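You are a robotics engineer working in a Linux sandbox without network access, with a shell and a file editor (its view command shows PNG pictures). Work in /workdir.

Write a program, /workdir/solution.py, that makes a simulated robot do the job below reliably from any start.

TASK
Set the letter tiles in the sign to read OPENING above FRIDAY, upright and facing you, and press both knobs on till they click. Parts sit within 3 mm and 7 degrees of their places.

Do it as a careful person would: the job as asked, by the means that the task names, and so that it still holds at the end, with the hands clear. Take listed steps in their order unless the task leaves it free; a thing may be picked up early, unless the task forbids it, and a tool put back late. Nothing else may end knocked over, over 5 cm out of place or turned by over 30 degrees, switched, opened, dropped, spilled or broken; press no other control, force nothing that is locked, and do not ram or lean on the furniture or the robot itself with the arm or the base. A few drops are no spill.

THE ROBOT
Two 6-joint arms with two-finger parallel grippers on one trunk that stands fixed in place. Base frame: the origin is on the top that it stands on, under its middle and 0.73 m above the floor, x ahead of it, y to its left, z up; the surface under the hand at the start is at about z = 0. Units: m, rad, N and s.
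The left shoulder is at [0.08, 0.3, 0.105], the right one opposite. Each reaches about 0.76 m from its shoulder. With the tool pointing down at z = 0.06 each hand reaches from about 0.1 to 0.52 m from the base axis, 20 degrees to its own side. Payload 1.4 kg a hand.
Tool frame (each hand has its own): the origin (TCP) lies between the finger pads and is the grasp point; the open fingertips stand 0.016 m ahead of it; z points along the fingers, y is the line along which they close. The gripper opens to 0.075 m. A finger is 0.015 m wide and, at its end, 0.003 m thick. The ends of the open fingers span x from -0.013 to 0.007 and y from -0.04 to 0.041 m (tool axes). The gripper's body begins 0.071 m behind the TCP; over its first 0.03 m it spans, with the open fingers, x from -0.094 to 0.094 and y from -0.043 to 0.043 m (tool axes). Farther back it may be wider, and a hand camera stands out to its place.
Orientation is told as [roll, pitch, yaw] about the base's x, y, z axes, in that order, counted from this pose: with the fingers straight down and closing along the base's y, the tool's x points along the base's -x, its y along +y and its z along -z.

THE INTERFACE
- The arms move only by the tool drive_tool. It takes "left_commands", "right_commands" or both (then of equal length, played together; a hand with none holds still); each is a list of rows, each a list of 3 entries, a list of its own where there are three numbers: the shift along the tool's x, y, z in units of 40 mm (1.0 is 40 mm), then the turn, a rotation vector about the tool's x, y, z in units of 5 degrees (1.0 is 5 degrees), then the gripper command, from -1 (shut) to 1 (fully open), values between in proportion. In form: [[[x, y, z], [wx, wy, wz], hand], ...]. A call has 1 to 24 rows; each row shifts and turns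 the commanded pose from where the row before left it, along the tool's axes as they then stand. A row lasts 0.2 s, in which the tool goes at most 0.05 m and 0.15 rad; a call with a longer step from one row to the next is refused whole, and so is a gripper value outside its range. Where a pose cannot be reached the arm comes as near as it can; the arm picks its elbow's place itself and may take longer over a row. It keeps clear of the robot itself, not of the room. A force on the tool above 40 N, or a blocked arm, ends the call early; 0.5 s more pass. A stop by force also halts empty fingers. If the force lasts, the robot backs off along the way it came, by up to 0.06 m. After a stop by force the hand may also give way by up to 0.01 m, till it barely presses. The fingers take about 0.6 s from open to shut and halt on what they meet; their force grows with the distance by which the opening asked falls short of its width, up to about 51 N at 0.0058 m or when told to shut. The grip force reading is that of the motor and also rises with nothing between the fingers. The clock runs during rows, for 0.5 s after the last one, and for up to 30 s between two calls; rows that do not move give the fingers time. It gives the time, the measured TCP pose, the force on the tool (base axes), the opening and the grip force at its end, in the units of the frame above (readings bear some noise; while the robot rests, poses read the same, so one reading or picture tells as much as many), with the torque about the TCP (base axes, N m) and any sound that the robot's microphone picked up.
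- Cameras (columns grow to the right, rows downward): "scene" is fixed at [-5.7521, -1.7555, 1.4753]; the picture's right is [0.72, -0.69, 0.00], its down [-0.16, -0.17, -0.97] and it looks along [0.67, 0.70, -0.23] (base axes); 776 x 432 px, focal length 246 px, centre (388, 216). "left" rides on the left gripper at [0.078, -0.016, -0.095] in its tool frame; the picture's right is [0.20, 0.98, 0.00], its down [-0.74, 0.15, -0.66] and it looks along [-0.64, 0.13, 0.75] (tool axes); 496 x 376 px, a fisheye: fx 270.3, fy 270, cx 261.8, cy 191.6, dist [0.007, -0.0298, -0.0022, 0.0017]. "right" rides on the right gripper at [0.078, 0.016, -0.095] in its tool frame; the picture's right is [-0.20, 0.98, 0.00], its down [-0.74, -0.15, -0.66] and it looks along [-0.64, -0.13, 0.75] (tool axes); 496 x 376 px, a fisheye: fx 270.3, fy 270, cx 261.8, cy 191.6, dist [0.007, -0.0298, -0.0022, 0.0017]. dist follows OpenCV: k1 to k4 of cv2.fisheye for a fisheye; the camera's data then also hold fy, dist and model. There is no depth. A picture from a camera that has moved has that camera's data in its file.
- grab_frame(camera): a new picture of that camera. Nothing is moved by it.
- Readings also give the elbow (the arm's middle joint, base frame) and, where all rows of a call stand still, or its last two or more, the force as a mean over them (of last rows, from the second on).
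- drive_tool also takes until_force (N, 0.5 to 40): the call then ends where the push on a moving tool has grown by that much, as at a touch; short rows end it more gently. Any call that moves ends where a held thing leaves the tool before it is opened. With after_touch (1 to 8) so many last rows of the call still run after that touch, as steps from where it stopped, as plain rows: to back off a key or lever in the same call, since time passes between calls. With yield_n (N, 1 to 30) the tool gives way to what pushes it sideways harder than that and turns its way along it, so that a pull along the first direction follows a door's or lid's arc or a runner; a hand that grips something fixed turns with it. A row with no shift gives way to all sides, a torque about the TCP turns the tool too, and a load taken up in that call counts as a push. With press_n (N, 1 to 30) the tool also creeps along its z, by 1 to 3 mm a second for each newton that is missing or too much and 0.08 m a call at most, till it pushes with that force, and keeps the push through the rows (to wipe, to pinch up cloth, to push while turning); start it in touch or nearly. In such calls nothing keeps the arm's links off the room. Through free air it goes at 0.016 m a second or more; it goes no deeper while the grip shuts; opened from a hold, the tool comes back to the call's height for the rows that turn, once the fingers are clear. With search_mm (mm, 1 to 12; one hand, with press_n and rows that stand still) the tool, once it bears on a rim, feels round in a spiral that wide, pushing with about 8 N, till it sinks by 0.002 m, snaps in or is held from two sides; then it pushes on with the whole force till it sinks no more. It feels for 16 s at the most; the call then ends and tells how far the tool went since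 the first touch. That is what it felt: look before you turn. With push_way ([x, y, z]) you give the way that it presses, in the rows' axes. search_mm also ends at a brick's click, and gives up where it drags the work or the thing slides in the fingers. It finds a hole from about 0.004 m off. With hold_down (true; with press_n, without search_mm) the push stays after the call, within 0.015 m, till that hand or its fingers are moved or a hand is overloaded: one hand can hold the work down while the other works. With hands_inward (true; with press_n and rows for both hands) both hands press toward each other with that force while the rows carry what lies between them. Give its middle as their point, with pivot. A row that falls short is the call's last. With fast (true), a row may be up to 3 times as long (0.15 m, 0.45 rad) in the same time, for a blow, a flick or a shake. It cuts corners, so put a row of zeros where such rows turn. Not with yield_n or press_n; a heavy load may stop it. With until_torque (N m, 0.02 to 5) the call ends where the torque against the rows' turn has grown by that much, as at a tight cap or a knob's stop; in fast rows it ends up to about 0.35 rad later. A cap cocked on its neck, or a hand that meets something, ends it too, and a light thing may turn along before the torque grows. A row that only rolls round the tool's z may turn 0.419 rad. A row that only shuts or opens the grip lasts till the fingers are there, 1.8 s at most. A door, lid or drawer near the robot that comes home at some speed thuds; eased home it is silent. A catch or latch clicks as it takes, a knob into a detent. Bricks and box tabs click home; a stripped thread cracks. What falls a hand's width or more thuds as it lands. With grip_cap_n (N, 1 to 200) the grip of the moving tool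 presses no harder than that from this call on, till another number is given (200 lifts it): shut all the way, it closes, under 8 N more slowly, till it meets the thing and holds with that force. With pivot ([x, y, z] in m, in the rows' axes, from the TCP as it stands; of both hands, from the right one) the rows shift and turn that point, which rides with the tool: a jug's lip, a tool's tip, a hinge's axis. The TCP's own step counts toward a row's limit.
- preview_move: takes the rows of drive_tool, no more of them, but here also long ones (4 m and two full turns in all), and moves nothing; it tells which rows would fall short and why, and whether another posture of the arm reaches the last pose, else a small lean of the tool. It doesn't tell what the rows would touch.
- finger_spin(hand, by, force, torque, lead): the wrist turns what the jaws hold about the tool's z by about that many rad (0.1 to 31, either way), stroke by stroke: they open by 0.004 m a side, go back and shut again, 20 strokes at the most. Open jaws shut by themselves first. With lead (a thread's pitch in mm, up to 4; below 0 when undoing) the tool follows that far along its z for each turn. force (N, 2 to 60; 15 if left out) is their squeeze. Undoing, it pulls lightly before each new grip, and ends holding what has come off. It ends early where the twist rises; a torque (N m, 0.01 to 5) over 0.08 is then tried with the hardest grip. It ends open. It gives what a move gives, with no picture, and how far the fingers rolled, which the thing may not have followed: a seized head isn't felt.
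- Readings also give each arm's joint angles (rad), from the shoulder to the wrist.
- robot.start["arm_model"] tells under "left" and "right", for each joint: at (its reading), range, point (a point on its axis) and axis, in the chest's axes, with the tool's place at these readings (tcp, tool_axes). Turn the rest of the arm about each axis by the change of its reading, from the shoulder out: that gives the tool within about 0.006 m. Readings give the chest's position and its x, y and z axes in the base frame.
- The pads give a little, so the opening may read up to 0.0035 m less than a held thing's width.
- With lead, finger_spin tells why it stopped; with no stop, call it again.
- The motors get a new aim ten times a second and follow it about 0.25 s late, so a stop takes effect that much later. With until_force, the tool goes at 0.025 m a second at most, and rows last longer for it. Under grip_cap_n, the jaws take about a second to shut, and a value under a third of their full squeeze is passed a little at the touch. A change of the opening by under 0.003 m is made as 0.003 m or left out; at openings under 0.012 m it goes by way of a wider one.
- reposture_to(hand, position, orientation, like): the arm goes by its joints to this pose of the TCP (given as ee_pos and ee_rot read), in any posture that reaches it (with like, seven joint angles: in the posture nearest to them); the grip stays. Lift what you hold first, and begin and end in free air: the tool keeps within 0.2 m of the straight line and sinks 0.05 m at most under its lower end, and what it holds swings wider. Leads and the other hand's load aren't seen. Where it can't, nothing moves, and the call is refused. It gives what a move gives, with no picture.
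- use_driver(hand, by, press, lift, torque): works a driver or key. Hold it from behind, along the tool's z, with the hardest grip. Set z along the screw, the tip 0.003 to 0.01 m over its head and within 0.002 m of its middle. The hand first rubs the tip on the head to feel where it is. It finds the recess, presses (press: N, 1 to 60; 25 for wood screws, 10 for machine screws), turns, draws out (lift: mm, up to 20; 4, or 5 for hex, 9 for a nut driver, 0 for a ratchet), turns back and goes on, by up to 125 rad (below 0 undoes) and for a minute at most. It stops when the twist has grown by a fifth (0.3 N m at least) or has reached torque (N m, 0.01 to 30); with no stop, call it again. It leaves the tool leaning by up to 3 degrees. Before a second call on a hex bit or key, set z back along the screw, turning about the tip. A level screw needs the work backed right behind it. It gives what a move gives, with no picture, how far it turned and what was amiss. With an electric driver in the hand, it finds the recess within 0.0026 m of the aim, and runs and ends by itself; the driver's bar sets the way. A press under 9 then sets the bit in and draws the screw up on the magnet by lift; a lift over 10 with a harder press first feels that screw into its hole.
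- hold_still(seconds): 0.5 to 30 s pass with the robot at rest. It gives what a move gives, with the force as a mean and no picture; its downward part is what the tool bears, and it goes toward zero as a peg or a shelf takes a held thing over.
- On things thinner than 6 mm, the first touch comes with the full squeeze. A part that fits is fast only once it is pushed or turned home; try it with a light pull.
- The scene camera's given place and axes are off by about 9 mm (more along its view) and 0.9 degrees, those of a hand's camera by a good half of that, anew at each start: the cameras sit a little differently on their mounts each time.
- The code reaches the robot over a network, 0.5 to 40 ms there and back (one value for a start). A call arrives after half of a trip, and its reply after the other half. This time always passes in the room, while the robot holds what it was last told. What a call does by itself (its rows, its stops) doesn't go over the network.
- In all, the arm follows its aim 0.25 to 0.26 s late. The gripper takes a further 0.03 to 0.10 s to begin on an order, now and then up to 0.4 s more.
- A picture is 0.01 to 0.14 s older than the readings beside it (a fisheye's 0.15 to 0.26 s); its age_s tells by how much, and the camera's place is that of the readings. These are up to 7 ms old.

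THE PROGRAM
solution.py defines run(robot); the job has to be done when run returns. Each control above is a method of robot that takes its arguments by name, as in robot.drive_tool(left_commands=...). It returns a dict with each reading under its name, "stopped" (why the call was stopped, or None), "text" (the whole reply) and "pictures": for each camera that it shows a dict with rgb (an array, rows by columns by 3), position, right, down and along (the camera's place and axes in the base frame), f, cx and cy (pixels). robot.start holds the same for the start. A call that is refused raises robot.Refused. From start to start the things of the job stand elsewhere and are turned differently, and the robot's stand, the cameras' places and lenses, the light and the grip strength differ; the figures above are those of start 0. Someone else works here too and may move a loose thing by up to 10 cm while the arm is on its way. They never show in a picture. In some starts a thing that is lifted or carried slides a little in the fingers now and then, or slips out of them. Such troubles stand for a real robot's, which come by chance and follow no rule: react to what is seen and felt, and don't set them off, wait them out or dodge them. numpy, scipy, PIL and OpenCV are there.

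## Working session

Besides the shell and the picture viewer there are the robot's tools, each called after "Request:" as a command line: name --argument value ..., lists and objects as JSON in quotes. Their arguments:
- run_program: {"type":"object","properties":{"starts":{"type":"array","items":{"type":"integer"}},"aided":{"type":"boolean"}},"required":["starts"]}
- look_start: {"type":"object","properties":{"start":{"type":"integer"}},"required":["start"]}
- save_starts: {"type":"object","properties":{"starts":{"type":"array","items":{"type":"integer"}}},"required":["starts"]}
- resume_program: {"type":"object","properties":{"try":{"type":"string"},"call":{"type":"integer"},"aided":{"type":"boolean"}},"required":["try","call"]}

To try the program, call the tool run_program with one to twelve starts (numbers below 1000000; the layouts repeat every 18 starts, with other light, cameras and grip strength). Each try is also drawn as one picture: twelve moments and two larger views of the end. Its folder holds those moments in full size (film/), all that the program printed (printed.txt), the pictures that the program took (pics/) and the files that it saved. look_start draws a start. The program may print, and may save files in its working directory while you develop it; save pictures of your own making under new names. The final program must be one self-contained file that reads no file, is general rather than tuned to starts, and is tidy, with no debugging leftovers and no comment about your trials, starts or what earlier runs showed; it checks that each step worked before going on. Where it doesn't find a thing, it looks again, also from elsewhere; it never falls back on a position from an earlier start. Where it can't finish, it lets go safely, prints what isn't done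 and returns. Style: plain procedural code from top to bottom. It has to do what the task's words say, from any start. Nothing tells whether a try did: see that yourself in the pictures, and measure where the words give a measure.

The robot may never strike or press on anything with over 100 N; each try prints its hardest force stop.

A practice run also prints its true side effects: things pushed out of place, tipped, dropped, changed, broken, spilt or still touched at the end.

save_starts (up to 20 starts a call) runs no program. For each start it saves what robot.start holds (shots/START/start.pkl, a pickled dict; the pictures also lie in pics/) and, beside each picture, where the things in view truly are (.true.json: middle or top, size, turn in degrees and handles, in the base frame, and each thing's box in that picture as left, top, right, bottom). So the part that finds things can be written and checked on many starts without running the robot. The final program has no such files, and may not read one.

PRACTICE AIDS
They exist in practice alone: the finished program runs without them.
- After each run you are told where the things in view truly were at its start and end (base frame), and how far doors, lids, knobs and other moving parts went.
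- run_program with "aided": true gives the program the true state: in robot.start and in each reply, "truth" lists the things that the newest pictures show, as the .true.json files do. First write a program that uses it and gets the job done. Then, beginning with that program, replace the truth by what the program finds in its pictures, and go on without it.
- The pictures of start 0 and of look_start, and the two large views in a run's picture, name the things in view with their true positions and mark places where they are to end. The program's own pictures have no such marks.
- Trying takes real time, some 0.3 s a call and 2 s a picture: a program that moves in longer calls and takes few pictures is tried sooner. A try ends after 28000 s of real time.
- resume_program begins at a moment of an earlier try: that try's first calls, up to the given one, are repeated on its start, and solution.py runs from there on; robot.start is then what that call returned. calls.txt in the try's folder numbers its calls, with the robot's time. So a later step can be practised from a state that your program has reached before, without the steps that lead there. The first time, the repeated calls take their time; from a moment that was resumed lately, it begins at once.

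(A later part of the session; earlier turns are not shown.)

Request:
run_program --starts '[108,109,110,112,114,116,117,120,121,124]' --aided true

```text
start 108: the program ran to its end; ended at 324 s after 195 calls; force stops 0; side effects: none; picture: runs/017_start108/film.png
truly, at the start (base frame, m): letter d tile middle [0.288, 0.147, 0.073], turned -115.0 degrees; letter y tile middle [0.438, -0.493, 0.073], turned -117.0 degrees; letter p tile middle [0.413, -0.541, 0.073], turned -117.0 degrees; letter i tile middle [0.364, -0.638, 0.073], turned -117.0 degrees; letter e tile middle [0.351, -0.509, 0.045], turned -117.0 degrees; letter f tile middle [0.326, -0.558, 0.045], turned -117.0 degrees; letter n tile middle [0.302, -0.606, 0.045], turned -117.0 degrees; sign knob middle [0.464, 0.139, 0.012], turned -102.0 degrees; sign knob middle [0.225, -0.204, 0.012], turned -161.0 degrees; tile holder middle [0.221, 0.089, 0.026], turned -115.0 degrees; tile holder middle [0.37, -0.549, 0.026], turned -117.0 degrees; sign drawing middle [0.642, 0.112, 0.133], turned -87.0 degrees; letter s tile middle [0.389, -0.589, 0.073], turned -117.0 degrees; letter carton middle [0.65, -0.6, 0.04], turned -84.0 degrees
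truly, at the end (base frame, m): letter y tile middle [0.438, -0.493, 0.073], turned -117.0 degrees; letter i tile middle [0.364, -0.638, 0.073], turned -117.0 degrees; letter e tile middle [0.351, -0.509, 0.045], turned -117.0 degrees; letter f tile middle [0.326, -0.558, 0.045], turned -117.0 degrees; letter n tile middle [0.302, -0.606, 0.045], turned -117.0 degrees; sign knob middle [0.34, -0.392, 0.123], turned 69.0 degrees; letter s tile middle [0.389, -0.589, 0.073], turned -117.0 degrees; tile holder middle [0.37, -0.549, 0.026], turned -117.0 degrees; letter carton middle [0.65, -0.6, 0.04], turned -84.0 degrees
Not done [True, True]
calls 195 real 630 cpu 57

start 109: the program ran to its end; ended at 350 s after 211 calls; force stops 1, the hardest at 40 N; side effects: none; picture: runs/017_start109/film.png
truly, at the start (base frame, m): letter n tile middle [0.434, 0.341, 0.073], turned -124.0 degrees; letter a tile middle [0.409, 0.294, 0.073], turned -124.0 degrees; letter i tile middle [0.379, 0.249, 0.073], turned -124.0 degrees; letter r tile middle [0.411, 0.422, 0.045], turned -124.0 degrees; letter g tile middle [0.381, 0.377, 0.045], turned -124.0 degrees; letter o tile middle [0.351, 0.333, 0.045], turned -124.0 degrees; letter y tile middle [0.509, -0.243, 0.073], turned -117.0 degrees; letter p tile middle [0.485, -0.291, 0.073], turned -117.0 degrees; letter i tile middle [0.437, -0.388, 0.073], turned -117.0 degrees; letter e tile middle [0.423, -0.26, 0.045], turned -117.0 degrees; letter f tile middle [0.398, -0.308, 0.045], turned -117.0 degrees; letter n tile middle [0.374, -0.357, 0.045], turned -117.0 degrees; sign knob middle [0.427, 0.009, 0.012], turned -77.0 degrees; sign knob middle [0.237, -0.364, 0.012], turned -68.0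 degrees; letter s tile middle [0.461, -0.34, 0.073], turned -117.0 degrees; tile holder middle [0.395, 0.336, 0.026], turned -124.0 degrees
truly, at the end (base frame, m): letter d tile middle [0.469, 0.384, 0.073], turned -124.0 degrees; letter n tile middle [0.434, 0.341, 0.073], turned -124.0 degrees; letter a tile middle [0.409, 0.294, 0.073], turned -124.0 degrees; letter i tile middle [0.28, 0.024, 0.045], turned -90.0 degrees; letter r tile middle [0.411, 0.422, 0.045], turned -124.0 degrees; letter g tile middle [0.381, 0.377, 0.045], turned -124.0 degrees; letter o tile middle [0.351, 0.333, 0.045], turned -124.0 degrees; letter y tile middle [0.509, -0.243, 0.073], turned -117.0 degrees; letter p tile middle [0.34, 0.1, 0.089], turned -90.0 degrees; letter i tile middle [0.437, -0.388, 0.073], turned -117.0 degrees; letter e tile middle [0.423, -0.26, 0.045], turned -117.0 degrees; letter f tile middle [0.398, -0.308, 0.045], turned -117.0 degrees; letter n tile middle [0.374, -0.357, 0.045], turned -117.0 degrees; sign knob middle [0.34, 0.192, 0.123], turned 80.0 degrees; sign knob middle [0.34, -0.192, 0.123], turned 108.0 degrees; tile holder middle [0.395, 0.336, 0.026], turned -124.0 degrees
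Not done [True, True]
calls 211 real 616 cpu 56

start 110: the program ran to its end; ended at 714 s after 479 calls; force stops 1, the hardest at 40 N; side effects: none; picture: runs/017_start110/film.png
truly, at the start (base frame, m): letter d tile middle [0.301, 0.33, 0.073], turned -93.0 degrees; letter n tile middle [0.296, 0.275, 0.073], turned -95.0 degrees; letter a tile middle [0.292, 0.221, 0.073], turned -95.0 degrees; letter i tile middle [0.287, 0.168, 0.073], turned -95.0 degrees; letter r tile middle [0.23, 0.335, 0.045], turned -95.0 degrees; letter g tile middle [0.226, 0.281, 0.045], turned -95.0 degrees; letter o tile middle [0.222, 0.227, 0.045], turned -95.0 degrees; letter y tile middle [0.28, -0.401, 0.073], turned -80.0 degrees; letter p tile middle [0.289, -0.454, 0.073], turned -80.0 degrees; letter i tile middle [0.307, -0.56, 0.073], turned -80.0 degrees; letter e tile middle [0.22, -0.466, 0.045], turned -80.0 degrees; letter f tile middle [0.229, -0.519, 0.045], turned -80.0 degrees; letter n tile middle [0.238, -0.572, 0.045], turned -80.0 degrees; sign knob middle [0.334, 0.43, 0.012], turned -45.0 degrees; sign knob middle [0.461, -0.396, 0.012], turned 41.0 degrees; letter s tile middle [0.298, -0.507, 0.073], turned -80.0 degrees
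truly, at the end (base frame, m): letter d tile middle [0.301, 0.33, 0.073], turned -93.0 degrees; letter n tile middle [0.296, 0.275, 0.073], turned -95.0 degrees; letter a tile middle [0.292, 0.221, 0.073], turned -95.0 degrees; letter i tile middle [0.287, 0.168, 0.073], turned -95.0 degrees; letter r tile middle [0.23, 0.335, 0.045], turned -95.0 degrees; letter g tile middle [0.226, 0.281, 0.045], turned -95.0 degrees; letter o tile middle [0.222, 0.227, 0.045], turned -95.0 degrees; letter y tile middle [0.28, -0.401, 0.073], turned -80.0 degrees; letter p tile middle [0.34, 0.0, 0.089], turned -90.0 degrees; letter i tile middle [0.307, -0.56, 0.073], turned -80.0 degrees; letter e tile middle [0.22, -0.466, 0.045], turned -80.0 degrees; letter f tile middle [0.229, -0.519, 0.045], turned -80.0 degrees; letter n tile middle [0.238, -0.572, 0.045], turned -80.0 degrees; sign knob middle [0.34, 0.092, 0.123], turned 85.0 degrees; sign knob middle [0.34, -0.292, 0.123], turned 95.0 degrees; tile holder middle [0.259, 0.251, 0.026], turned -95.0 degrees
Not done [True, True]
calls 479 real 1131 cpu 150

start 112: the program ran to its end; ended at 311 s after 194 calls; force stops 0; side effects: none; picture: runs/017_start112/film.png
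truly, at the start (base frame, m): letter d tile middle [0.349, 0.382, 0.073], turned -54.0 degrees; letter n tile middle [0.38, 0.338, 0.073], turned -54.0 degrees; letter a tile middle [0.412, 0.294, 0.073], turned -54.0 degrees; letter i tile middle [0.438, 0.248, 0.073], turned -54.0 degrees; letter r tile middle [0.292, 0.341, 0.045], turned -54.0 degrees; letter g tile middle [0.324, 0.297, 0.045], turned -54.0 degrees; letter o tile middle [0.355, 0.253, 0.045], turned -54.0 degrees; letter y tile middle [0.436, -0.403, 0.073], turned -85.0 degrees; letter p tile middle [0.44, -0.457, 0.073], turned -85.0 degrees; letter i tile middle [0.449, -0.564, 0.073], turned -85.0 degrees; letter e tile middle [0.37, -0.463, 0.045], turned -85.0 degrees; letter f tile middle [0.375, -0.516, 0.045], turned -85.0 degrees; letter n tile middle [0.379, -0.57, 0.045], turned -85.0 degrees; sign knob middle [0.212, 0.0, 0.012], turned -75.0 degrees; sign knob middle [0.298, -0.262, 0.024], turned -33.0 degrees; tile holder middle [0.368, 0.295, 0.026], turned -54.0 degrees
truly, at the end (base frame, m): letter d tile middle [0.349, 0.382, 0.073], turned -54.0 degrees; letter n tile middle [0.38, 0.338, 0.073], turned -54.0 degrees; letter a tile middle [0.412, 0.294, 0.073], turned -54.0 degrees; letter i tile middle [0.438, 0.248, 0.073], turned -54.0 degrees; letter r tile middle [0.292, 0.341, 0.045], turned -54.0 degrees; letter g tile middle [0.324, 0.297, 0.045], turned -54.0 degrees; letter o tile middle [0.355, 0.253, 0.045], turned -54.0 degrees; letter y tile middle [0.436, -0.403, 0.073], turned -85.0 degrees; letter p tile middle [0.34, 0.001, 0.089], turned -90.0 degrees; letter i tile middle [0.449, -0.564, 0.073], turned -85.0 degrees; letter e tile middle [0.37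, -0.463, 0.045], turned -85.0 degrees; letter f tile middle [0.28, -0.225, 0.045], turned -90.0 degrees; letter n tile middle [0.38, -0.57, 0.045], turned -85.0 degrees; sign knob middle [0.34, 0.092, 0.123], turned 46.0 degrees; sign knob middle [0.34, -0.292, 0.123], turned 89.0 degrees; tile holder middle [0.368, 0.295, 0.026], turned -54.0 degrees
Not done [True, True]
calls 194 real 604 cpu 52

start 114: the program ran to its end; ended at 282 s after 178 calls; force stops 0; side effects: sign knob1 is still touched; picture: runs/017_start114/film.png
truly, at the start (base frame, m): letter d tile middle [0.291, 0.66, 0.073], turned -94.0 degrees; letter n tile middle [0.287, 0.606, 0.073], turned -94.0 degrees; letter a tile middle [0.283, 0.552, 0.073], turned -94.0 degrees; letter i tile middle [0.279, 0.498, 0.073], turned -94.0 degrees; letter r tile middle [0.221, 0.665, 0.045], turned -94.0 degrees; letter g tile middle [0.217, 0.611, 0.045], turned -94.0 degrees; letter o tile middle [0.213, 0.557, 0.045], turned -94.0 degrees; letter y tile middle [0.481, -0.127, 0.073], turned -125.0 degrees; letter p tile middle [0.45, -0.171, 0.073], turned -125.0 degrees; letter i tile middle [0.387, -0.259, 0.073], turned -125.0 degrees; letter e tile middle [0.392, -0.131, 0.045], turned -125.0 degrees; letter f tile middle [0.361, -0.175, 0.045], turned -125.0 degrees; letter n tile middle [0.33, -0.219, 0.045], turned -125.0 degrees; sign knob middle [0.414, 0.401, 0.012], turned 21.0 degrees; sign knob middle [0.417, 0.173, 0.012], turned 41.0 degrees; letter s tile middle [0.418, -0.215, 0.073], turned -125.0 degrees
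truly, at the end (base frame, m): letter d tile middle [0.291, 0.66, 0.073], turned -94.0 degrees; letter n tile middle [0.287, 0.606, 0.073], turned -94.0 degrees; letter a tile middle [0.283, 0.552, 0.073], turned -94.0 degrees; letter i tile middle [0.279, 0.498, 0.073], turned -94.0 degrees; letter r tile middle [0.221, 0.665, 0.045], turned -94.0 degrees; letter g tile middle [0.34, 0.05, 0.089], turned -90.0 degrees; letter o tile middle [0.213, 0.557, 0.045], turned -94.0 degrees; letter y tile middle [0.481, -0.127, 0.073], turned -125.0 degrees; letter p tile middle [0.45, -0.171, 0.073], turned -125.0 degrees; letter i tile middle [0.387, -0.259, 0.073], turned -125.0 degrees; letter e tile middle [0.392, -0.131, 0.045], turned -125.0 degrees; letter f tile middle [0.361, -0.175, 0.045], turned -125.0 degrees; letter n tile middle [0.33, -0.219, 0.045], turned -125.0 degrees; sign knob middle [0.34, 0.008, 0.123], turned 44.0 degrees; letter s tile middle [0.418, -0.215, 0.073], turned -125.0 degrees; tile holder middle [0.405, -0.173, 0.026], turned -125.0 degrees
Not done [True, True]
calls 178 real 545 cpu 46

start 116: the program ran to its end; ended at 768 s after 533 calls; force stops 0; side effects: none; picture: runs/017_start116/film.png
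truly, at the start (base frame, m): letter d tile middle [0.295, 0.146, 0.073], turned -120.0 degrees; letter y tile middle [0.342, -0.473, 0.073], turned -101.0 degrees; letter p tile middle [0.332, -0.526, 0.073], turned -101.0 degrees; letter i tile middle [0.31, -0.631, 0.073], turned -101.0 degrees; letter e tile middle [0.263, -0.512, 0.045], turned -101.0 degrees; letter f tile middle [0.252, -0.565, 0.045], turned -101.0 degrees; sign knob middle [0.338, 0.294, 0.012], turned -133.0 degrees; sign knob middle [0.352, -0.641, 0.012], turned -84.0 degrees; sign drawing middle [0.542, 0.146, 0.133], turned -97.0 degrees; tile holder middle [0.223, 0.094, 0.026], turned -120.0 degrees; tile holder middle [0.292, -0.545, 0.026], turned -101.0 degrees; letter s tile middle [0.321, -0.579, 0.073], turned -101.0 degrees; letter carton middle [0.65, -0.6, 0.04], turned -84.0 degrees
truly, at the end (base frame, m): letter n tile middle [0.267, 0.099, 0.073], turned -120.0 degrees; letter a tile middle [0.24, 0.053, 0.073], turned -120.0 degrees; letter i tile middle [0.213, 0.006, 0.073], turned -120.0 degrees; letter o tile middle [0.18, 0.088, 0.045], turned -120.0 degrees; letter y tile middle [0.343, -0.473, 0.073], turned -101.0 degrees; letter p tile middle [0.34, -0.1, 0.089], turned -90.0 degrees; letter i tile middle [0.311, -0.631, 0.073], turned -101.0 degrees; letter e tile middle [0.263, -0.512, 0.045], turned -101.0 degrees; letter f tile middle [0.253, -0.565, 0.045], turned -101.0 degrees; letter n tile middle [0.242, -0.618, 0.045], turned -101.0 degrees; sign knob middle [0.152, -0.105, 0.012], turned 44.0 degrees; tile holder middle [0.223, 0.094, 0.026], turned -120.0 degrees; letter s tile middle [0.321, -0.579, 0.073], turned -101.0 degrees; tile holder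 middle [0.292, -0.545, 0.026], turned -101.0 degrees
Not done [False, False]
calls 533 real 1205 cpu 171

start 117: the program ran to its end; ended at 397 s after 227 calls; force stops 0; side effects: none; picture: runs/017_start117/film.png
truly, at the start (base frame, m): letter d tile middle [0.407, 0.202, 0.073], turned -108.0 degrees; letter n tile middle [0.39, 0.151, 0.073], turned -108.0 degrees; letter a tile middle [0.374, 0.099, 0.073], turned -108.0 degrees; letter i tile middle [0.357, 0.048, 0.073], turned -108.0 degrees; letter r tile middle [0.341, 0.224, 0.045], turned -108.0 degrees; letter g tile middle [0.324, 0.172, 0.045], turned -108.0 degrees; letter o tile middle [0.307, 0.121, 0.045], turned -108.0 degrees; letter y tile middle [0.394, -0.501, 0.073], turned -119.0 degrees; letter p tile middle [0.367, -0.548, 0.073], turned -119.0 degrees; letter i tile middle [0.315, -0.642, 0.073], turned -119.0 degrees; letter e tile middle [0.306, -0.514, 0.045], turned -119.0 degrees; letter f tile middle [0.28, -0.561, 0.045], turned -119.0 degrees; letter n tile middle [0.254, -0.608, 0.045], turned -119.0 degrees; sign knob middle [0.224, -0.115, 0.012], turned 44.0 degrees; sign knob middle [0.377, -0.319, 0.012], turned 20.0 degrees; tile holder middle [0.349, 0.136, 0.026], turned -108.0 degrees
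truly, at the end (base frame, m): letter d tile middle [0.407, 0.203, 0.073], turned -109.0 degrees; letter n tile middle [0.34, -0.2, 0.089], turned -90.0 degrees; letter a tile middle [0.374, 0.099, 0.073], turned -109.0 degrees; letter i tile middle [0.357, 0.048, 0.073], turned -108.0 degrees; letter r tile middle [0.341, 0.224, 0.045], turned -108.0 degrees; letter g tile middle [0.28, -0.224, 0.045], turned -90.0 degrees; letter o tile middle [0.307, 0.121, 0.045], turned -108.0 degrees; letter y tile middle [0.394, -0.501, 0.073], turned -119.0 degrees; letter p tile middle [0.367, -0.548, 0.073], turned -119.0 degrees; letter i tile middle [0.315, -0.642, 0.073], turned -119.0 degrees; letter e tile middle [0.306, -0.514, 0.045], turned -119.0 degrees; letter f tile middle [0.28, -0.561, 0.045], turned -119.0 degrees; letter n tile middle [0.254, -0.608, 0.045], turned -119.0 degrees; sign knob middle [0.34, -0.008, 0.123], turned 48.0 degrees; sign knob middle [0.34, -0.392, 0.123], turned 72.0 degrees; letter s tile middle [0.341, -0.595, 0.073], turned -119.0 degrees
Not done [True, True]
calls 227 real 647 cpu 53

start 120: the program ran to its end; ended at 671 s after 369 calls; force stops 0; side effects: none; picture: runs/017_start120/film.png
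truly, at the start (base frame, m): letter d tile middle [0.381, 0.195, 0.073], turned -111.0 degrees; letter n tile middle [0.362, 0.144, 0.073], turned -111.0 degrees; letter a tile middle [0.342, 0.094, 0.073], turned -111.0 degrees; letter i tile middle [0.323, 0.043, 0.073], turned -111.0 degrees; letter r tile middle [0.316, 0.22, 0.045], turned -111.0 degrees; letter g tile middle [0.296, 0.169, 0.045], turned -111.0 degrees; letter o tile middle [0.277, 0.119, 0.045], turned -111.0 degrees; letter y tile middle [0.214, -0.452, 0.073], turned -88.0 degrees; letter p tile middle [0.216, -0.506, 0.073], turned -88.0 degrees; letter i tile middle [0.219, -0.614, 0.073], turned -88.0 degrees; letter e tile middle [0.146, -0.508, 0.045], turned -88.0 degrees; letter f tile middle [0.147, -0.562, 0.045], turned -88.0 degrees; letter n tile middle [0.149, -0.616, 0.045], turned -88.0 degrees; sign knob middle [0.213, 0.315, 0.012], turned 16.0 degrees; sign knob middle [0.324, -0.438, 0.012], turned 101.0 degrees; sign drawing middle [0.538, 0.148, 0.133], turned -94.0 degrees
truly, at the end (base frame, m): letter d tile middle [0.381, 0.195, 0.073], turned -111.0 degrees; letter n tile middle [0.362, 0.144, 0.073], turned -111.0 degrees; letter a tile middle [0.342, 0.094, 0.073], turned -111.0 degrees; letter i tile middle [0.323, 0.044, 0.073], turned -113.0 degrees; letter r tile middle [0.316, 0.22, 0.045], turned -111.0 degrees; letter g tile middle [0.296, 0.169, 0.045], turned -111.0 degrees; letter o tile middle [0.277, 0.119, 0.045], turned -111.0 degrees; letter y tile middle [0.214, -0.452, 0.073], turned -88.0 degrees; letter p tile middle [0.24, -0.101, 0.089], turned -91.0 degrees; letter i tile middle [0.219, -0.614, 0.073], turned -88.0 degrees; letter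 e tile middle [0.146, -0.508, 0.045], turned -88.0 degrees; letter f tile middle [0.147, -0.562, 0.045], turned -88.0 degrees; letter n tile middle [0.149, -0.616, 0.045], turned -88.0 degrees; sign knob middle [0.17, 0.071, 0.012], turned -91.0 degrees; sign knob middle [0.24, -0.008, 0.123], turned 161.0 degrees; tile holder middle [0.319, 0.132, 0.026], turned -111.0 degrees
Not done [True, False]
calls 369 real 1024 cpu 144

start 121: the program ran to its end; ended at 365 s after 214 calls; force stops 0; side effects: sign knob0 is still touched; picture: runs/017_start121/film.png
truly, at the start (base frame, m): letter d tile middle [0.342, 0.227, 0.073], turned -108.0 degrees; letter n tile middle [0.325, 0.176, 0.073], turned -108.0 degrees; letter a tile middle [0.309, 0.125, 0.073], turned -108.0 degrees; letter i tile middle [0.292, 0.073, 0.073], turned -108.0 degrees; letter r tile middle [0.275, 0.249, 0.045], turned -108.0 degrees; letter g tile middle [0.259, 0.197, 0.045], turned -108.0 degrees; letter o tile middle [0.242, 0.146, 0.045], turned -108.0 degrees; letter y tile middle [0.503, -0.467, 0.073], turned -100.0 degrees; letter p tile middle [0.494, -0.52, 0.073], turned -100.0 degrees; letter i tile middle [0.475, -0.627, 0.073], turned -100.0 degrees; letter e tile middle [0.425, -0.508, 0.045], turned -100.0 degrees; letter f tile middle [0.415, -0.561, 0.045], turned -100.0 degrees; letter n tile middle [0.406, -0.614, 0.045], turned -100.0 degrees; sign knob middle [0.39, -0.176, 0.012], turned -141.0 degrees; sign knob middle [0.311, -0.296, 0.024], turned -21.0 degrees; tile holder middle [0.284, 0.161, 0.026], turned -108.0 degrees
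truly, at the end (base frame, m): letter d tile middle [0.342, 0.227, 0.073], turned -108.0 degrees; letter n tile middle [0.34, -0.2, 0.089], turned -90.0 degrees; letter a tile middle [0.309, 0.125, 0.073], turned -108.0 degrees; letter i tile middle [0.292, 0.073, 0.073], turned -108.0 degrees; letter r tile middle [0.275, 0.249, 0.045], turned -108.0 degrees; letter g tile middle [0.28, -0.226, 0.045], turned -90.0 degrees; letter o tile middle [0.242, 0.146, 0.045], turned -108.0 degrees; letter y tile middle [0.503, -0.467, 0.073], turned -100.0 degrees; letter p tile middle [0.494, -0.52, 0.073], turned -100.0 degrees; letter i tile middle [0.475, -0.627, 0.073], turned -100.0 degrees; letter e tile middle [0.425, -0.508, 0.045], turned -100.0 degrees; letter f tile middle [0.415, -0.561, 0.045], turned -100.0 degrees; letter n tile middle [0.406, -0.614, 0.045], turned -100.0 degrees; sign knob middle [0.34, -0.008, 0.123], turned 37.0 degrees; sign knob middle [0.34, -0.392, 0.123], turned 72.0 degrees; tile holder middle [0.284, 0.161, 0.026], turned -108.0 degrees
Not done [True, True]
calls 214 real 646 cpu 59

start 124: the program ran to its end; ended at 334 s after 202 calls; force stops 0; side effects: none; picture: runs/017_start124/film.png
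truly, at the start (base frame, m): letter d tile middle [0.402, 0.428, 0.073], turned -82.0 degrees; letter n tile middle [0.409, 0.374, 0.073], turned -82.0 degrees; letter a tile middle [0.417, 0.321, 0.073], turned -82.0 degrees; letter i tile middle [0.424, 0.268, 0.073], turned -82.0 degrees; letter r tile middle [0.333, 0.418, 0.045], turned -82.0 degrees; letter g tile middle [0.34, 0.365, 0.045], turned -82.0 degrees; letter o tile middle [0.347, 0.311, 0.045], turned -82.0 degrees; letter y tile middle [0.509, -0.196, 0.073], turned -126.0 degrees; letter p tile middle [0.477, -0.24, 0.073], turned -126.0 degrees; letter i tile middle [0.41, -0.325, 0.073], turned -126.0 degrees; letter e tile middle [0.421, -0.199, 0.045], turned -126.0 degrees; letter f tile middle [0.389, -0.243, 0.045], turned -126.0 degrees; letter n tile middle [0.358, -0.287, 0.045], turned -126.0 degrees; sign knob middle [0.344, 0.497, 0.012], turned -140.0 degrees; sign knob middle [0.313, 0.008, 0.024], turned -5.0 degrees; letter s tile middle [0.446, -0.284, 0.073], turned -126.0 degrees
truly, at the end (base frame, m): letter d tile middle [0.402, 0.428, 0.073], turned -82.0 degrees; letter n tile middle [0.409, 0.374, 0.073], turned -82.0 degrees; letter a tile middle [0.417, 0.321, 0.073], turned -82.0 degrees; letter i tile middle [0.424, 0.268, 0.073], turned -82.0 degrees; letter r tile middle [0.34, 0.149, 0.089], turned -90.0 degrees; letter g tile middle [0.34, 0.365, 0.045], turned -82.0 degrees; letter o tile middle [0.347, 0.311, 0.045], turned -82.0 degrees; letter y tile middle [0.509, -0.196, 0.073], turned -126.0 degrees; letter p tile middle [0.34, 0.1, 0.089], turned -90.0 degrees; letter i tile middle [0.41, -0.325, 0.073], turned -126.0 degrees; letter e tile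 middle [0.421, -0.199, 0.045], turned -126.0 degrees; letter f tile middle [0.389, -0.243, 0.045], turned -126.0 degrees; letter n tile middle [0.358, -0.287, 0.045], turned -126.0 degrees; sign knob middle [0.34, 0.192, 0.123], turned 50.0 degrees; sign knob middle [0.34, -0.192, 0.123], turned 108.0 degrees; letter s tile middle [0.446, -0.284, 0.073], turned -126.0 degrees
Not done [True, True]
calls 202 real 621 cpu 54
```

```bash
cd /workdir; ls; wc -l src/*.py; ls runs | tail -15
```

```text
dev
pics
runs
shots
solution.py
src
src_bak_016
start0
v
   166 src/p1_base.py
   103 src/p2_shapes.py
   186 src/p3_vision.py
   140 src/p4_filter.py
   116 src/p5_find.py
   129 src/p6_room.py
   360 src/p7_move.py
   153 src/p7s_survey.py
   113 src/p7t_loose.py
   112 src/p8_plan.py
   244 src/p9_tiles.py
   367 src/p9k_knobs.py
    91 src/pz_run.py
  2280 total
015_start70
016_start54
016_start55
016_start63
016_start67
017_start108
017_start109
017_start110
017_start112
017_start114
017_start116
017_start117
017_start120
017_start121
017_start124
```

```bash
cd /workdir; cat src/p1_base.py src/p2_shapes.py src/p3_vision.py
```

```text
"""Set the letter tiles in the sign to read OPENING above FRIDAY and press both knobs on.

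The hand cameras find the sign, the holders, the tiles and the knobs by fitting their shapes to the
pictures. The same fits teach a filter how far each arm is from where it reads. Every pick and
every insertion is aimed by a fresh picture and checked by another.
"""
import itertools
import math
from types import SimpleNamespace as Record

import cv2
import numpy as np
from scipy.ndimage import correlate1d, gaussian_filter, maximum_filter
from scipy.optimize import linear_sum_assignment
from scipy.spatial import ConvexHull

MM, DEG = 0.001, math.pi / 180
WORDS = ("OPENING", "FRIDAY")
SIDE = {"left": 1.0, "right": -1.0}
OTHER = {"left": "right", "right": "left"}
UP = np.array([0.0, 0.0, 1.0])
W = Record()  # all that is known about the robot and the table; run() fills it


class Trouble(Exception):
    """A step did not work; the caller looks again and tries anew."""


# ---------------------------------------------------------------- rigid motions

def rx(a):
    c, s = math.cos(a), math.sin(a)
    return np.array([[1, 0, 0], [0, c, -s], [0, s, c]])


def ry(a):
    c, s = math.cos(a), math.sin(a)
    return np.array([[c, 0, s], [0, 1, 0], [-s, 0, c]])


def rz(a):
    c, s = math.cos(a), math.sin(a)
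    return np.array([[c, -s, 0], [s, c, 0], [0, 0, 1]])


def rot(vector):
    return cv2.Rodrigues(np.array(vector, float))[0]


def rotvec(R):
    axis = np.array([R[2, 1] - R[1, 2], R[0, 2] - R[2, 0], R[1, 0] - R[0, 1]]) / 2
    sine, cosine = norm(axis), (R[0, 0] + R[1, 1] + R[2, 2] - 1) / 2
    if cosine < -0.9:
        return cv2.Rodrigues(np.array(R))[0].ravel()
    return axis * (math.atan2(sine, cosine) / sine if sine > 1e-12 else 1)


def frame(R=np.eye(3), p=(0, 0, 0)):
    T = np.eye(4)
    T[:3, :3], T[:3, 3] = R, p
    return T


def shift(x, y, z):
    return frame(p=(x, y, z))


def inv(T):
    return frame(T[:3, :3].T, -T[:3, :3].T @ T[:3, 3])


def carry(T, points):
    return np.asarray(points) @ T[:3, :3].T + T[:3, 3]


def exp6(v):
    return frame(rot(v[:3]), v[3:6])


def log6(T):
    return np.concatenate([rotvec(T[:3, :3]), T[:3, 3]])


def norm(v):
    return np.sqrt(np.sum(np.square(v), axis=-1))


def unit(v):
    return v / (norm(v)[..., None] + 1e-12)


def wrap(angle):
    return (angle + math.pi) % (2 * math.pi) - math.pi


def spread(turn, move):
    """Covariance of a pose from its standard deviations in degrees and millimetres."""
    return np.diag(np.r_[np.ones(3) * turn * DEG, np.ones(3) * move * MM] ** 2)


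# ---------------------------------------------------------------- the arm

DOWN = np.diag([-1.0, 1.0, -1.0])
UPPER, FORE, WRIST, HAND, ASIDE = 0.264, math.hypot(0.245, 0.06), 0.0741, 0.1661, 0.044
ELBOW_ZERO = math.pi / 2 + math.atan2(0.06, 0.245)
LOWEST = np.array([-2.583, -1.535, 0.035, -1.535, 0.035, -2.059])
HIGHEST = np.array([3.019, 2.059, 3.054, 1.535, 3.106, 2.059])


def foot(hand):
    return np.array([0.06, SIDE[hand] * 0.3, 0.0])


def chain(hand, q):
    """The places of shoulder, elbow and both wrist joints, and the tool's pose."""
    side = SIDE[hand]
    R = rz(-side * q[0])
    rise = ELBOW_ZERO - q[1] - q[2]
    shoulder = foot(hand) + R @ (0.02, 0, 0.105)
    elbow = shoulder + R @ (UPPER * math.sin(q[1]), 0, UPPER * math.cos(q[1]))
    bend = elbow + R @ (FORE * math.cos(rise), 0, FORE * math.sin(rise))
    R = R @ ry(q[1] + q[2] + q[3] - math.pi)
    wrist = bend - WRIST * R[:, 2]
    R = R @ rx(side * (q[4] - math.pi / 2)) @ rz(side * q[5]) @ DOWN
    return (shoulder, elbow, bend, wrist), frame(R, wrist + HAND * R[:, 2] + ASIDE * R[:, 0])


def forward(hand, q):
    return chain(hand, q)[1]


def inverse(hand, T):
    """Joint angles for a tool pose; None where the arm is too short."""
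    side = SIDE[hand]
    wrist = T[:3, 3] - HAND * T[:3, 2] - ASIDE * T[:3, 0] - foot(hand)
    swing = math.atan2(wrist[1], wrist[0])
    R = rz(-swing) @ T[:3, :3] @ DOWN
    pitch = math.atan2(R[0, 2], R[2, 2])
    lean = math.asin(min(1, max(-1, -R[1, 2])))
    out = math.hypot(wrist[0], wrist[1]) - 0.02 + WRIST * math.sin(pitch)
    up = wrist[2] - 0.105 + WRIST * math.cos(pitch)
    span, slope = math.hypot(out, up), math.atan2(up, out)
    if not 0.03 < span < UPPER + FORE - 1e-4:
        return None
    q2 = math.pi / 2 - slope - math.acos((UPPER ** 2 + span ** 2 - FORE ** 2) / (2 * UPPER * span))
    q3 = ELBOW_ZERO - q2 - slope + math.acos((FORE ** 2 + span ** 2 - UPPER ** 2) / (2 * FORE * span))
    return np.array([-side * swing, q2, q3, pitch + math.pi - q2 - q3, side * lean + math.pi / 2,
                     side * math.atan2(R[1, 0], R[1, 1])])


def spare(q):
    """How far the joints are from their limits, and from folding the hand onto the shoulder."""
    if q is None:
        return -1.0
    return min((q - LOWEST).min(), (HIGHEST - q).min(), q[2] - 14 * DEG, q[1] + 55 * DEG)


def tool_pose(p, heading=0.0, pitch=0.0):
    return frame(rz(heading) @ ry(-pitch) @ DOWN, p)


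def read_pose(reply, hand):
    roll, pitch, yaw = reply[hand + "_ee_rot"]
    return frame(rz(yaw) @ ry(pitch) @ rx(roll) @ DOWN, reply[hand + "_ee_pos"])


# ---------------------------------------------------------------- shapes (millimetres)

TABLE, DARK, BASE, BRASS, WOOD, CREAM, BROWN, INK = range(8)
TILE_THICK, TILE_WIDE, TILE_TALL = 9 * MM, 44 * MM, 66 * MM
BALL_RADIUS, COLLAR_END = 12.5 * MM, 24 * MM


def solid(corners, material):
    """A convex body with its edges and face planes."""
    points = np.array(corners, float) * MM
    hull = ConvexHull(points)
    edges, normals = [], []
    for i, (triangle, beside) in enumerate(zip(hull.simplices, hull.neighbors)):
        for k, j in enumerate(beside):
            if j > i and hull.equations[i, :3] @ hull.equations[j, :3] < 0.9995:
                edges.append(np.delete(triangle, k))
                normals.append(hull.equations[[i, j], :3])
    middle = (points.min(0) + points.max(0)) / 2
    return Record(points=points, edges=np.array(edges), normals=np.array(normals), material=material,
                  planes=np.unique(hull.equations.round(7), axis=0), middle=middle,
                  radius=norm(points - middle).max())


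def box(xs, ys, zs, material):
    return solid([(x, y, z) for x in xs for y in ys for z in zs], material)


def turned(x, y, rings, material, sides=16):
    angles = np.arange(sides) * 2 * math.pi / sides
    return solid([(x + r * math.cos(a), y + r * math.sin(a), z) for r, z in rings for a in angles], material)


def rail(slots, gap, length, outer, wall, end, material):
    """A row of slots: two side walls and the dividers between them."""
    x, _, z = slots[0]
    ys = sorted(slot[1] for slot in slots)
    first, last = ys[0] - length / 2 - end, ys[-1] + length / 2 + end
    walls = [box((x + k * gap / 2, x + k * outer / 2), (first, last), (z, z + wall), material) for k in (-1, 1)]
    spans = zip([first] + [y + length / 2 for y in ys], [y - length / 2 for y in ys] + [last])
    return walls + [box((x - gap / 2, x + gap / 2), span, (z, z + wall), material) for span in spans]


# Slots from left to right, back row first. A thing's x points away from the robot.
SIGN_ROWS = [[(30.4, (3 - i) * 50.1, 54) for i in range(7)], [(-29.7, (2.5 - i) * 50.1, 12) for i in range(6)]]
SIGN_WALL, HOLDER_WALL = 15.6, 11.0
POSTS = [(30.2, 192.4, 104), (30.2, -192.4, 104)]
HOLDER_ROWS = {hand: [[(36, (1.5 - i) * 54, 40) for i in range(4)],
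                      [(-34, (1 + side / 2 - i) * 54, 12) for i in range(3)]] for hand, side in SIDE.items()}


def sign_shape():
    parts = [box((-49.6, 49.6), (-205, 205), (0, 12), BASE), box((17.5, 43.3), (-178, 178), (12, 54), BASE)]
    for row in SIGN_ROWS:
        parts += rail(row, 11.35, 46.4, 18.9, SIGN_WALL, 3.8, BRASS)
    for x, y, z in POSTS:
        parts += [turned(x, y, [(9.5, 12), (9.5, z)], BRASS),
                  turned(x, y, [(3.8, z), (3.8, z + 10), (2.3, z + 12)], BRASS, 10)]
    return parts


def holder_shape(hand):
    parts = [box((-54.5, 54.5), (-110, 110), (0, 12), WOOD), box((22.7, 49.3), (-109.5, 109.5), (12, 40), WOOD)]
    for row in HOLDER_ROWS[hand]:
        parts += rail(row, 13, 47, 19.5, HOLDER_WALL, 3.4, WOOD)
    return parts


def drawing_shape():
    """A leaning sheet with a picture of the finished sign on it."""
    def patch(ys, heights, proud, material):
        return solid([(-96 + z * 184 / 265 - d, y, z) for y in ys for z in heights for d in (0, proud)], material)
    return [solid([(x, y, z) for x, z in ((-96, 0), (96, 0), (88, 265)) for y in (-210, 210)], CREAM),
            patch((-194, 194), (41, 53), 0.3, BASE), patch((-171, 171), (53, 131), 0.3, BASE),
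            patch((-142, 142), (61, 119), 0.6, CREAM), patch((-192, -175), (53, 200), 0.3, BRASS),
            patch((175, 192), (53, 200), 0.3, BRASS)]


def finger_shapes(opening):
    """Both fingers in the tool's frame, from sections of (z, x range, y range)."""
    sections = [(16, (-5.5, 5.9), (0, 2.6)), (-4.5, (-24.3, 4.1), (0.6, 6.9)), (-36.3, (-55.2, 5.3), (3.2, 18.3))]
    return [solid([(x, k * (opening / MM / 2 + y), z) for z, xs, ys in sections[j:j + 2] for x in xs for y in ys], DARK)
            for k in (-1, 1) for j in (0, 1)]


def hand_shape(opening):
    """All of the gripper that its own camera sees."""
    half = opening / MM / 2
    roots = [solid([(x, k * (half + y), z) for z, xs, ys in [(-36.3, (-55.2, 5.3), (3.2, 18.3)), (-57, (-70, 9), (1, 31)),
                                                             (-72, (-70, 9), (1, 31))] for x in xs for y in ys], DARK)
             for k in (-1, 1)]
    return finger_shapes(opening) + roots + [box((-100, 0), (-60, 60), (-120, -64), DARK)]


# A tile's origin is the middle of its bottom, and its letter looks along -x.
# A knob's origin is the middle of its ball, and its collar lies along -z.
TILE = [box((-4.5, 4), (-22, 22), (0, 66), CREAM), box((4, 4.5), (-21.5, 21.5), (0.5, 65.5), BROWN)]
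TILE_SHADE = [box((-4.5, 4.5), (-22, 22), (65.8, 66.1), DARK)]  # the top of a tile between the fingers
KNOB = [turned(0, 0, [(10.1, -24), (10.1, -12)], BRASS),
        turned(0, 0, [(12.65 * math.cos(a * DEG), 12.65 * math.sin(a * DEG)) for a in range(-80, 81, 20)], BRASS)]
FIXTURES = {"sign": sign_shape(), "left": holder_shape("left"), "right": holder_shape("right"),
            "drawing": drawing_shape(), "carton": [box((-70, 70), (-110, 110), (0, 80), WOOD)]}


# ---------------------------------------------------------------- pictures

# Pictures are turned by half a turn, so that the fingers hang from the top.
FOCAL, CENTRE, SIZE = np.array([270.3, 270.0]), np.array([233.2, 183.4]), (496, 376)
LENS = (0.007, -0.0298, -0.0022, 0.0017)

# How each material looks beside the gripper's body: share, then mean and spread of
# log(red / green), log(green / blue) and log(green).
LOOKS = [
    (TABLE, 1.5, (-0.16, -0.085, 1.25), (0.025, 0.025, 0.22)), (TABLE, 0.5, (-0.135, -0.06, 0.7), (0.03, 0.035, 0.35)),
    (DARK, 1.0, (-0.01, -0.01, 0.15), (0.03, 0.035, 0.22)), (DARK, 0.5, (0.02, 0.05, -0.1), (0.04, 0.045, 0.3)),
    (BASE, 0.6, (0.14, -0.03, 0.55), (0.05, 0.035, 0.28)), (BASE, 0.4, (0.27, 0.1, -0.1), (0.05, 0.055, 0.3)),
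    (BRASS, 0.4, (0.35, 0.8, 0.1), (0.08, 0.16, 0.4)), (BRASS, 0.6, (0.17, 0.56, 0.85), (0.07, 0.12, 0.45)),
    (WOOD, 0.45, (0.25, 0.36, 0.8), (0.035, 0.05, 0.3)), (WOOD, 0.55, (0.17, 0.25, 1.2), (0.035, 0.045, 0.25)),
    (CREAM, 0.7, (0.06, 0.09, 1.35), (0.04, 0.045, 0.28)), (CREAM, 0.4, (-0.01, 0.01, 1.6), (0.03, 0.04, 0.25)),
    (BROWN, 0.5, (0.39, 0.43, 0.5), (0.055, 0.065, 0.25)),
    (INK, 0.4, (0.6, 0.21, 0.15), (0.14, 0.11, 0.3)), (INK, 0.1, (0.32, 0.15, 0.65), (0.07, 0.06, 0.2)),
]
COLOUR_LOW, COLOUR_STEP, COLOUR_BINS = np.array([-0.6, -0.6, 1.7]), np.array([0.025, 0.035, 0.07]), (90, 75, 58)


def lens(angle):
    square = angle * angle
    return 1 + square * (LENS[0] + square * (LENS[1] + square * (LENS[2] + square * LENS[3])))


def project(points):
    off = np.hypot(points[..., 0], points[..., 1]) + 1e-12
    angle = np.minimum(np.arctan2(off, points[..., 2]), 1.5)
    return CENTRE + FOCAL * points[..., :2] * (angle * lens(angle) / off)[..., None]


def rays_of(pixels):
    flat = (pixels - CENTRE) / FOCAL
    angle = off = norm(flat) + 1e-12
    for _ in range(8):
        angle = off / lens(np.minimum(angle, 1.3))
    return np.concatenate([flat * (np.sin(angle) / off)[..., None], np.cos(angle)[..., None]], -1)


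def in_view(pixels, margin=4):
    inside = ((pixels > margin) & (pixels < np.array(SIZE) - 1 - margin)).all(-1)
    return inside & (norm(pixels - CENTRE) < 262)


def sample(image, pixels):
    """The image at an array of pixels (rows, columns, 2); it may have many channels."""
    at = pixels.astype(np.float32)
    if image.ndim == 3 and image.shape[2] > 4:
        return np.concatenate([sample(image[..., :4], at), sample(image[..., 4:], at)], -1)
    return cv2.remap(image, at[..., 0], at[..., 1], cv2.INTER_LINEAR, borderMode=cv2.BORDER_REPLICATE)


def colour_of(rgb):
    logs = np.log(rgb + 6)
    return np.stack([logs[..., 0] - logs[..., 1], logs[..., 1] - logs[..., 2], logs[..., 1]], -1)


def colour_bin(colour):
    bins = np.clip((colour - COLOUR_LOW) / COLOUR_STEP, 0, np.array(COLOUR_BINS) - 1).astype(int)
    return np.ravel_multi_index(np.moveaxis(bins, -1, 0), COLOUR_BINS)


def make_palette(images):
    """A table from colour to the chance of each material, for one camera's cast and exposure."""
    body = np.median([colour_of(cv2.blur(image[12:44, 180:300].astype(np.float32), (5, 5))) for image in images], (0, 1, 2))
    random = np.random.default_rng(0)
    counts = np.zeros((8, np.prod(COLOUR_BINS)))
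    for material, share, mean, deviation in LOOKS:
        noise = random.normal(size=(60000, 3)) / np.sqrt(random.chisquare(7, (60000, 1)) / 7)
        a, b, green = (body + mean + noise * deviation).clip(-3, 8).T
        rgb = (np.exp(np.stack([green + a, green, green - b], -1)) - 6).clip(0, 255)
        counts[material] += share * np.bincount(colour_bin(colour_of(rgb)), minlength=counts.shape[1])
    counts = counts.reshape(8, *COLOUR_BINS)
    counts = (gaussian_filter(counts, (0, 1, 1, 1)) + 0.02 * gaussian_filter(counts, (0, 4, 4, 4))).reshape(8, -1)
    return Record(body=body, chance=(counts / (counts.sum(0) + 1e-3)).T.astype(np.float32))


def develop(pic):
    """Work out which material each pixel shows."""
    rgb = pic.image.astype(np.float32)
    pic.root = np.sqrt(rgb + 4)
    pic.colour = colour_of(cv2.GaussianBlur(rgb, (0, 0), 0.6))
    pic.chance = W.palette[pic.hand].chance[colour_bin(pic.colour)]


def cast(rays, things):
    """Depth, material and index of what each ray meets first; a thing is (solids, pose in the camera)."""
    depth, material, index = np.full(len(rays), np.inf), np.full(len(rays), TABLE), np.full(len(rays), -1)
    for k, (solids, M) in enumerate(things):
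        eye, ways = -M[:3, :3].T @ M[:3, 3], rays @ M[:3, :3]
        for part in solids:
            to_middle = part.middle - eye
            gap = to_middle @ to_middle - part.radius ** 2
            near = np.flatnonzero(ways @ to_middle > math.sqrt(gap)) if gap > 0 else np.arange(len(ways))
            height = -(part.planes[:, :3] @ eye + part.planes[:, 3])
            front = height < 0
            if not len(near) or not front.any():
                continue
            rate = part.planes[:, :3] @ ways[near].T
            enter = (height[front, None] / np.minimum(rate[front], -1e-9)).max(0)
            leave = (height[~front, None] / np.maximum(rate[~front], 1e-9)).min(0)
            hit = (enter < leave) & (enter < depth[near])
            depth[near[hit]], material[near[hit]], index[near[hit]] = enter[hit], part.material, k
    return depth, material, index


def outline(solids, M, others, spacing=3.0):
    """Points on the visible edges of a thing, with their normals in the picture and the materials on both sides."""
    eye = -M[:3, :3].T @ M[:3, 3]
    ends = np.concatenate([part.points[part.edges] for part in solids])
    normals = np.concatenate([part.normals for part in solids])
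    facing = np.einsum("ejk,ek->ej", normals, eye - ends[:, 0]) > 0
    sharp = np.einsum("ek,ek->e", normals[:, 0], normals[:, 1]) < 0.6
    ends = ends[(facing[:, 0] != facing[:, 1]) | (facing[:, 0] & sharp)]
    along = ends[:, 1] - ends[:, 0]
    count = np.ceil(norm(along) * FOCAL[0] / norm(ends.mean(1) - eye) / spacing).astype(int).clip(1, 150)
    edge = np.repeat(np.arange(len(count)), count)
    share = (np.arange(len(edge)) - np.repeat(np.cumsum(count) - count, count) + 0.5) / count[edge]
    points = ends[edge, 0] + along[edge] * share[:, None]
    pixels, distance = project(carry(M, points)), norm(points - eye)
    tangent = project(carry(M, points + 1e-4 * unit(along)[edge])) - pixels
    keep = in_view(pixels) & (norm(tangent) * distance > 2e-5 * FOCAL[0])
    points, pixels, distance, across = points[keep], pixels[keep], distance[keep], unit(tangent[keep, ::-1] * (-1, 1))
    rays = rays_of(np.concatenate([pixels - 1.2 * across, pixels, pixels + 1.2 * across]))
    depth, material, index = (v.reshape(3, -1) for v in cast(rays, [(solids, M)] + others))
    keep = (depth[1] > distance - 0.7 * MM) & (index == 0).any(0) & ~((index > 0) & (depth < distance - 4 * MM)).any(0)
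    return Record(points=points[keep], across=across[keep], before=material[0, keep], after=material[2, keep])


def contrast(pic, edges, line):
    chance, each = sample(pic.chance, line), np.arange(len(line))
    return (chance[each, :, edges.after] - chance[each, :, edges.before]) * in_view(line, 0)


def match(pic, edges, pixels, reach):
    """For each edge point: how far along its normal the picture shows that edge, and how clearly."""
    step = max(0.5, reach / 5)
    steps = np.arange(-round(2.5 * reach / step) - 6, round(2.5 * reach / step) + 7) * step
    line = pixels[:, None] + edges.across[:, None] * steps[None, :, None]
    taps = np.arange(-6, 7)
    kernel = taps * np.exp(-(taps * step / max(1.5, reach / 2)) ** 2 / 2)
    score = correlate1d(contrast(pic, edges, line), kernel / kernel[7:].sum(), axis=1).clip(0, None) / 2
    if reach <= 1.5:
        slope = norm(correlate1d(sample(pic.root, line), [-0.5, -1, -1, 0, 1, 1, 0.5], axis=1)) / 5
        score = slope / (slope + 1) * (0.3 + score)
    score, steps, each = score[:, 6:-6], steps[6:-6], np.arange(len(pixels))
    best = np.argmax(score * np.exp(-(steps / (1.5 * reach)) ** 2 / 2), 1).clip(1, len(steps) - 2)
    for _ in range(2):
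        best = (best + np.argmax([score[each, best + k] + 1e-9 * (k == 0) for k in (-1, 0, 1)], 0) - 1).clip(1, len(steps) - 2)
    left, peak, right = (score[each, best + k] for k in (-1, 0, 1))
    between = ((right - left) / (2 * (2 * peak - left - right) + 1e-6)).clip(-0.5, 0.5)
    return steps[best] + step * between, peak * ((peak >= left) & (peak >= right))


def fit(pic, solids, M, cov, others=(), reach=12, start=np.zeros(6)):
    """Move a thing from its expected pose M in the camera, within cov, till its edges lie on the picture's.

    The result tells the pose, the share of edges that were found (good) and their number (count).
    """
    change, nudges = start, [exp6(1e-5 * axis) for axis in np.eye(6)]
    for width in [r for r in (24, 16, 12, 8, 5, 3, 2, 1.5, 1) if r <= max(reach, 2)]:
        edges = outline(solids, M @ exp6(change), list(others), 3 if width < 8 else 6)
        if len(edges.points) < 10:
            return Record(M=M, change=start, good=0.0, count=0, support=0.0, strain=0.0)
        for _ in range(2):
            now = M @ exp6(change)
            pixels = project(carry(now, edges.points))
            offset, clear = match(pic, edges, pixels, width)
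            J = np.stack([((project(carry(now @ nudge, edges.points)) - pixels) * edges.across).sum(1)
                          for nudge in nudges], 1) / 1e-5
            offset = offset + J @ change
            for _ in range(4):
                weight = (clear / width) ** 2 / (1 + ((offset - J @ change) / (0.7 * width)) ** 2) ** 2
                weight /= max(0.5, (clear ** 2).sum() / 60)
                info = J.T @ (J * weight[:, None])
                pull = np.linalg.solve(np.eye(6) + info @ cov, J.T @ (weight * offset))
                change = cov @ pull
    M = M @ exp6(change)
    line = project(carry(M, edges.points))[:, None] + edges.across[:, None] * np.array([-2.0, 2.0])[:, None]
    found = (np.diff(contrast(pic, edges, line))[:, 0] > 0.5)[edges.before != edges.after]
    return Record(M=M, change=change, pull=pull, info=info, strain=float(pull @ change),
                  support=float(np.mean(clear / (1 + (offset - J @ change) ** 2))),
                  good=float(found.mean()) if len(found) else 0.0, count=len(found))
```

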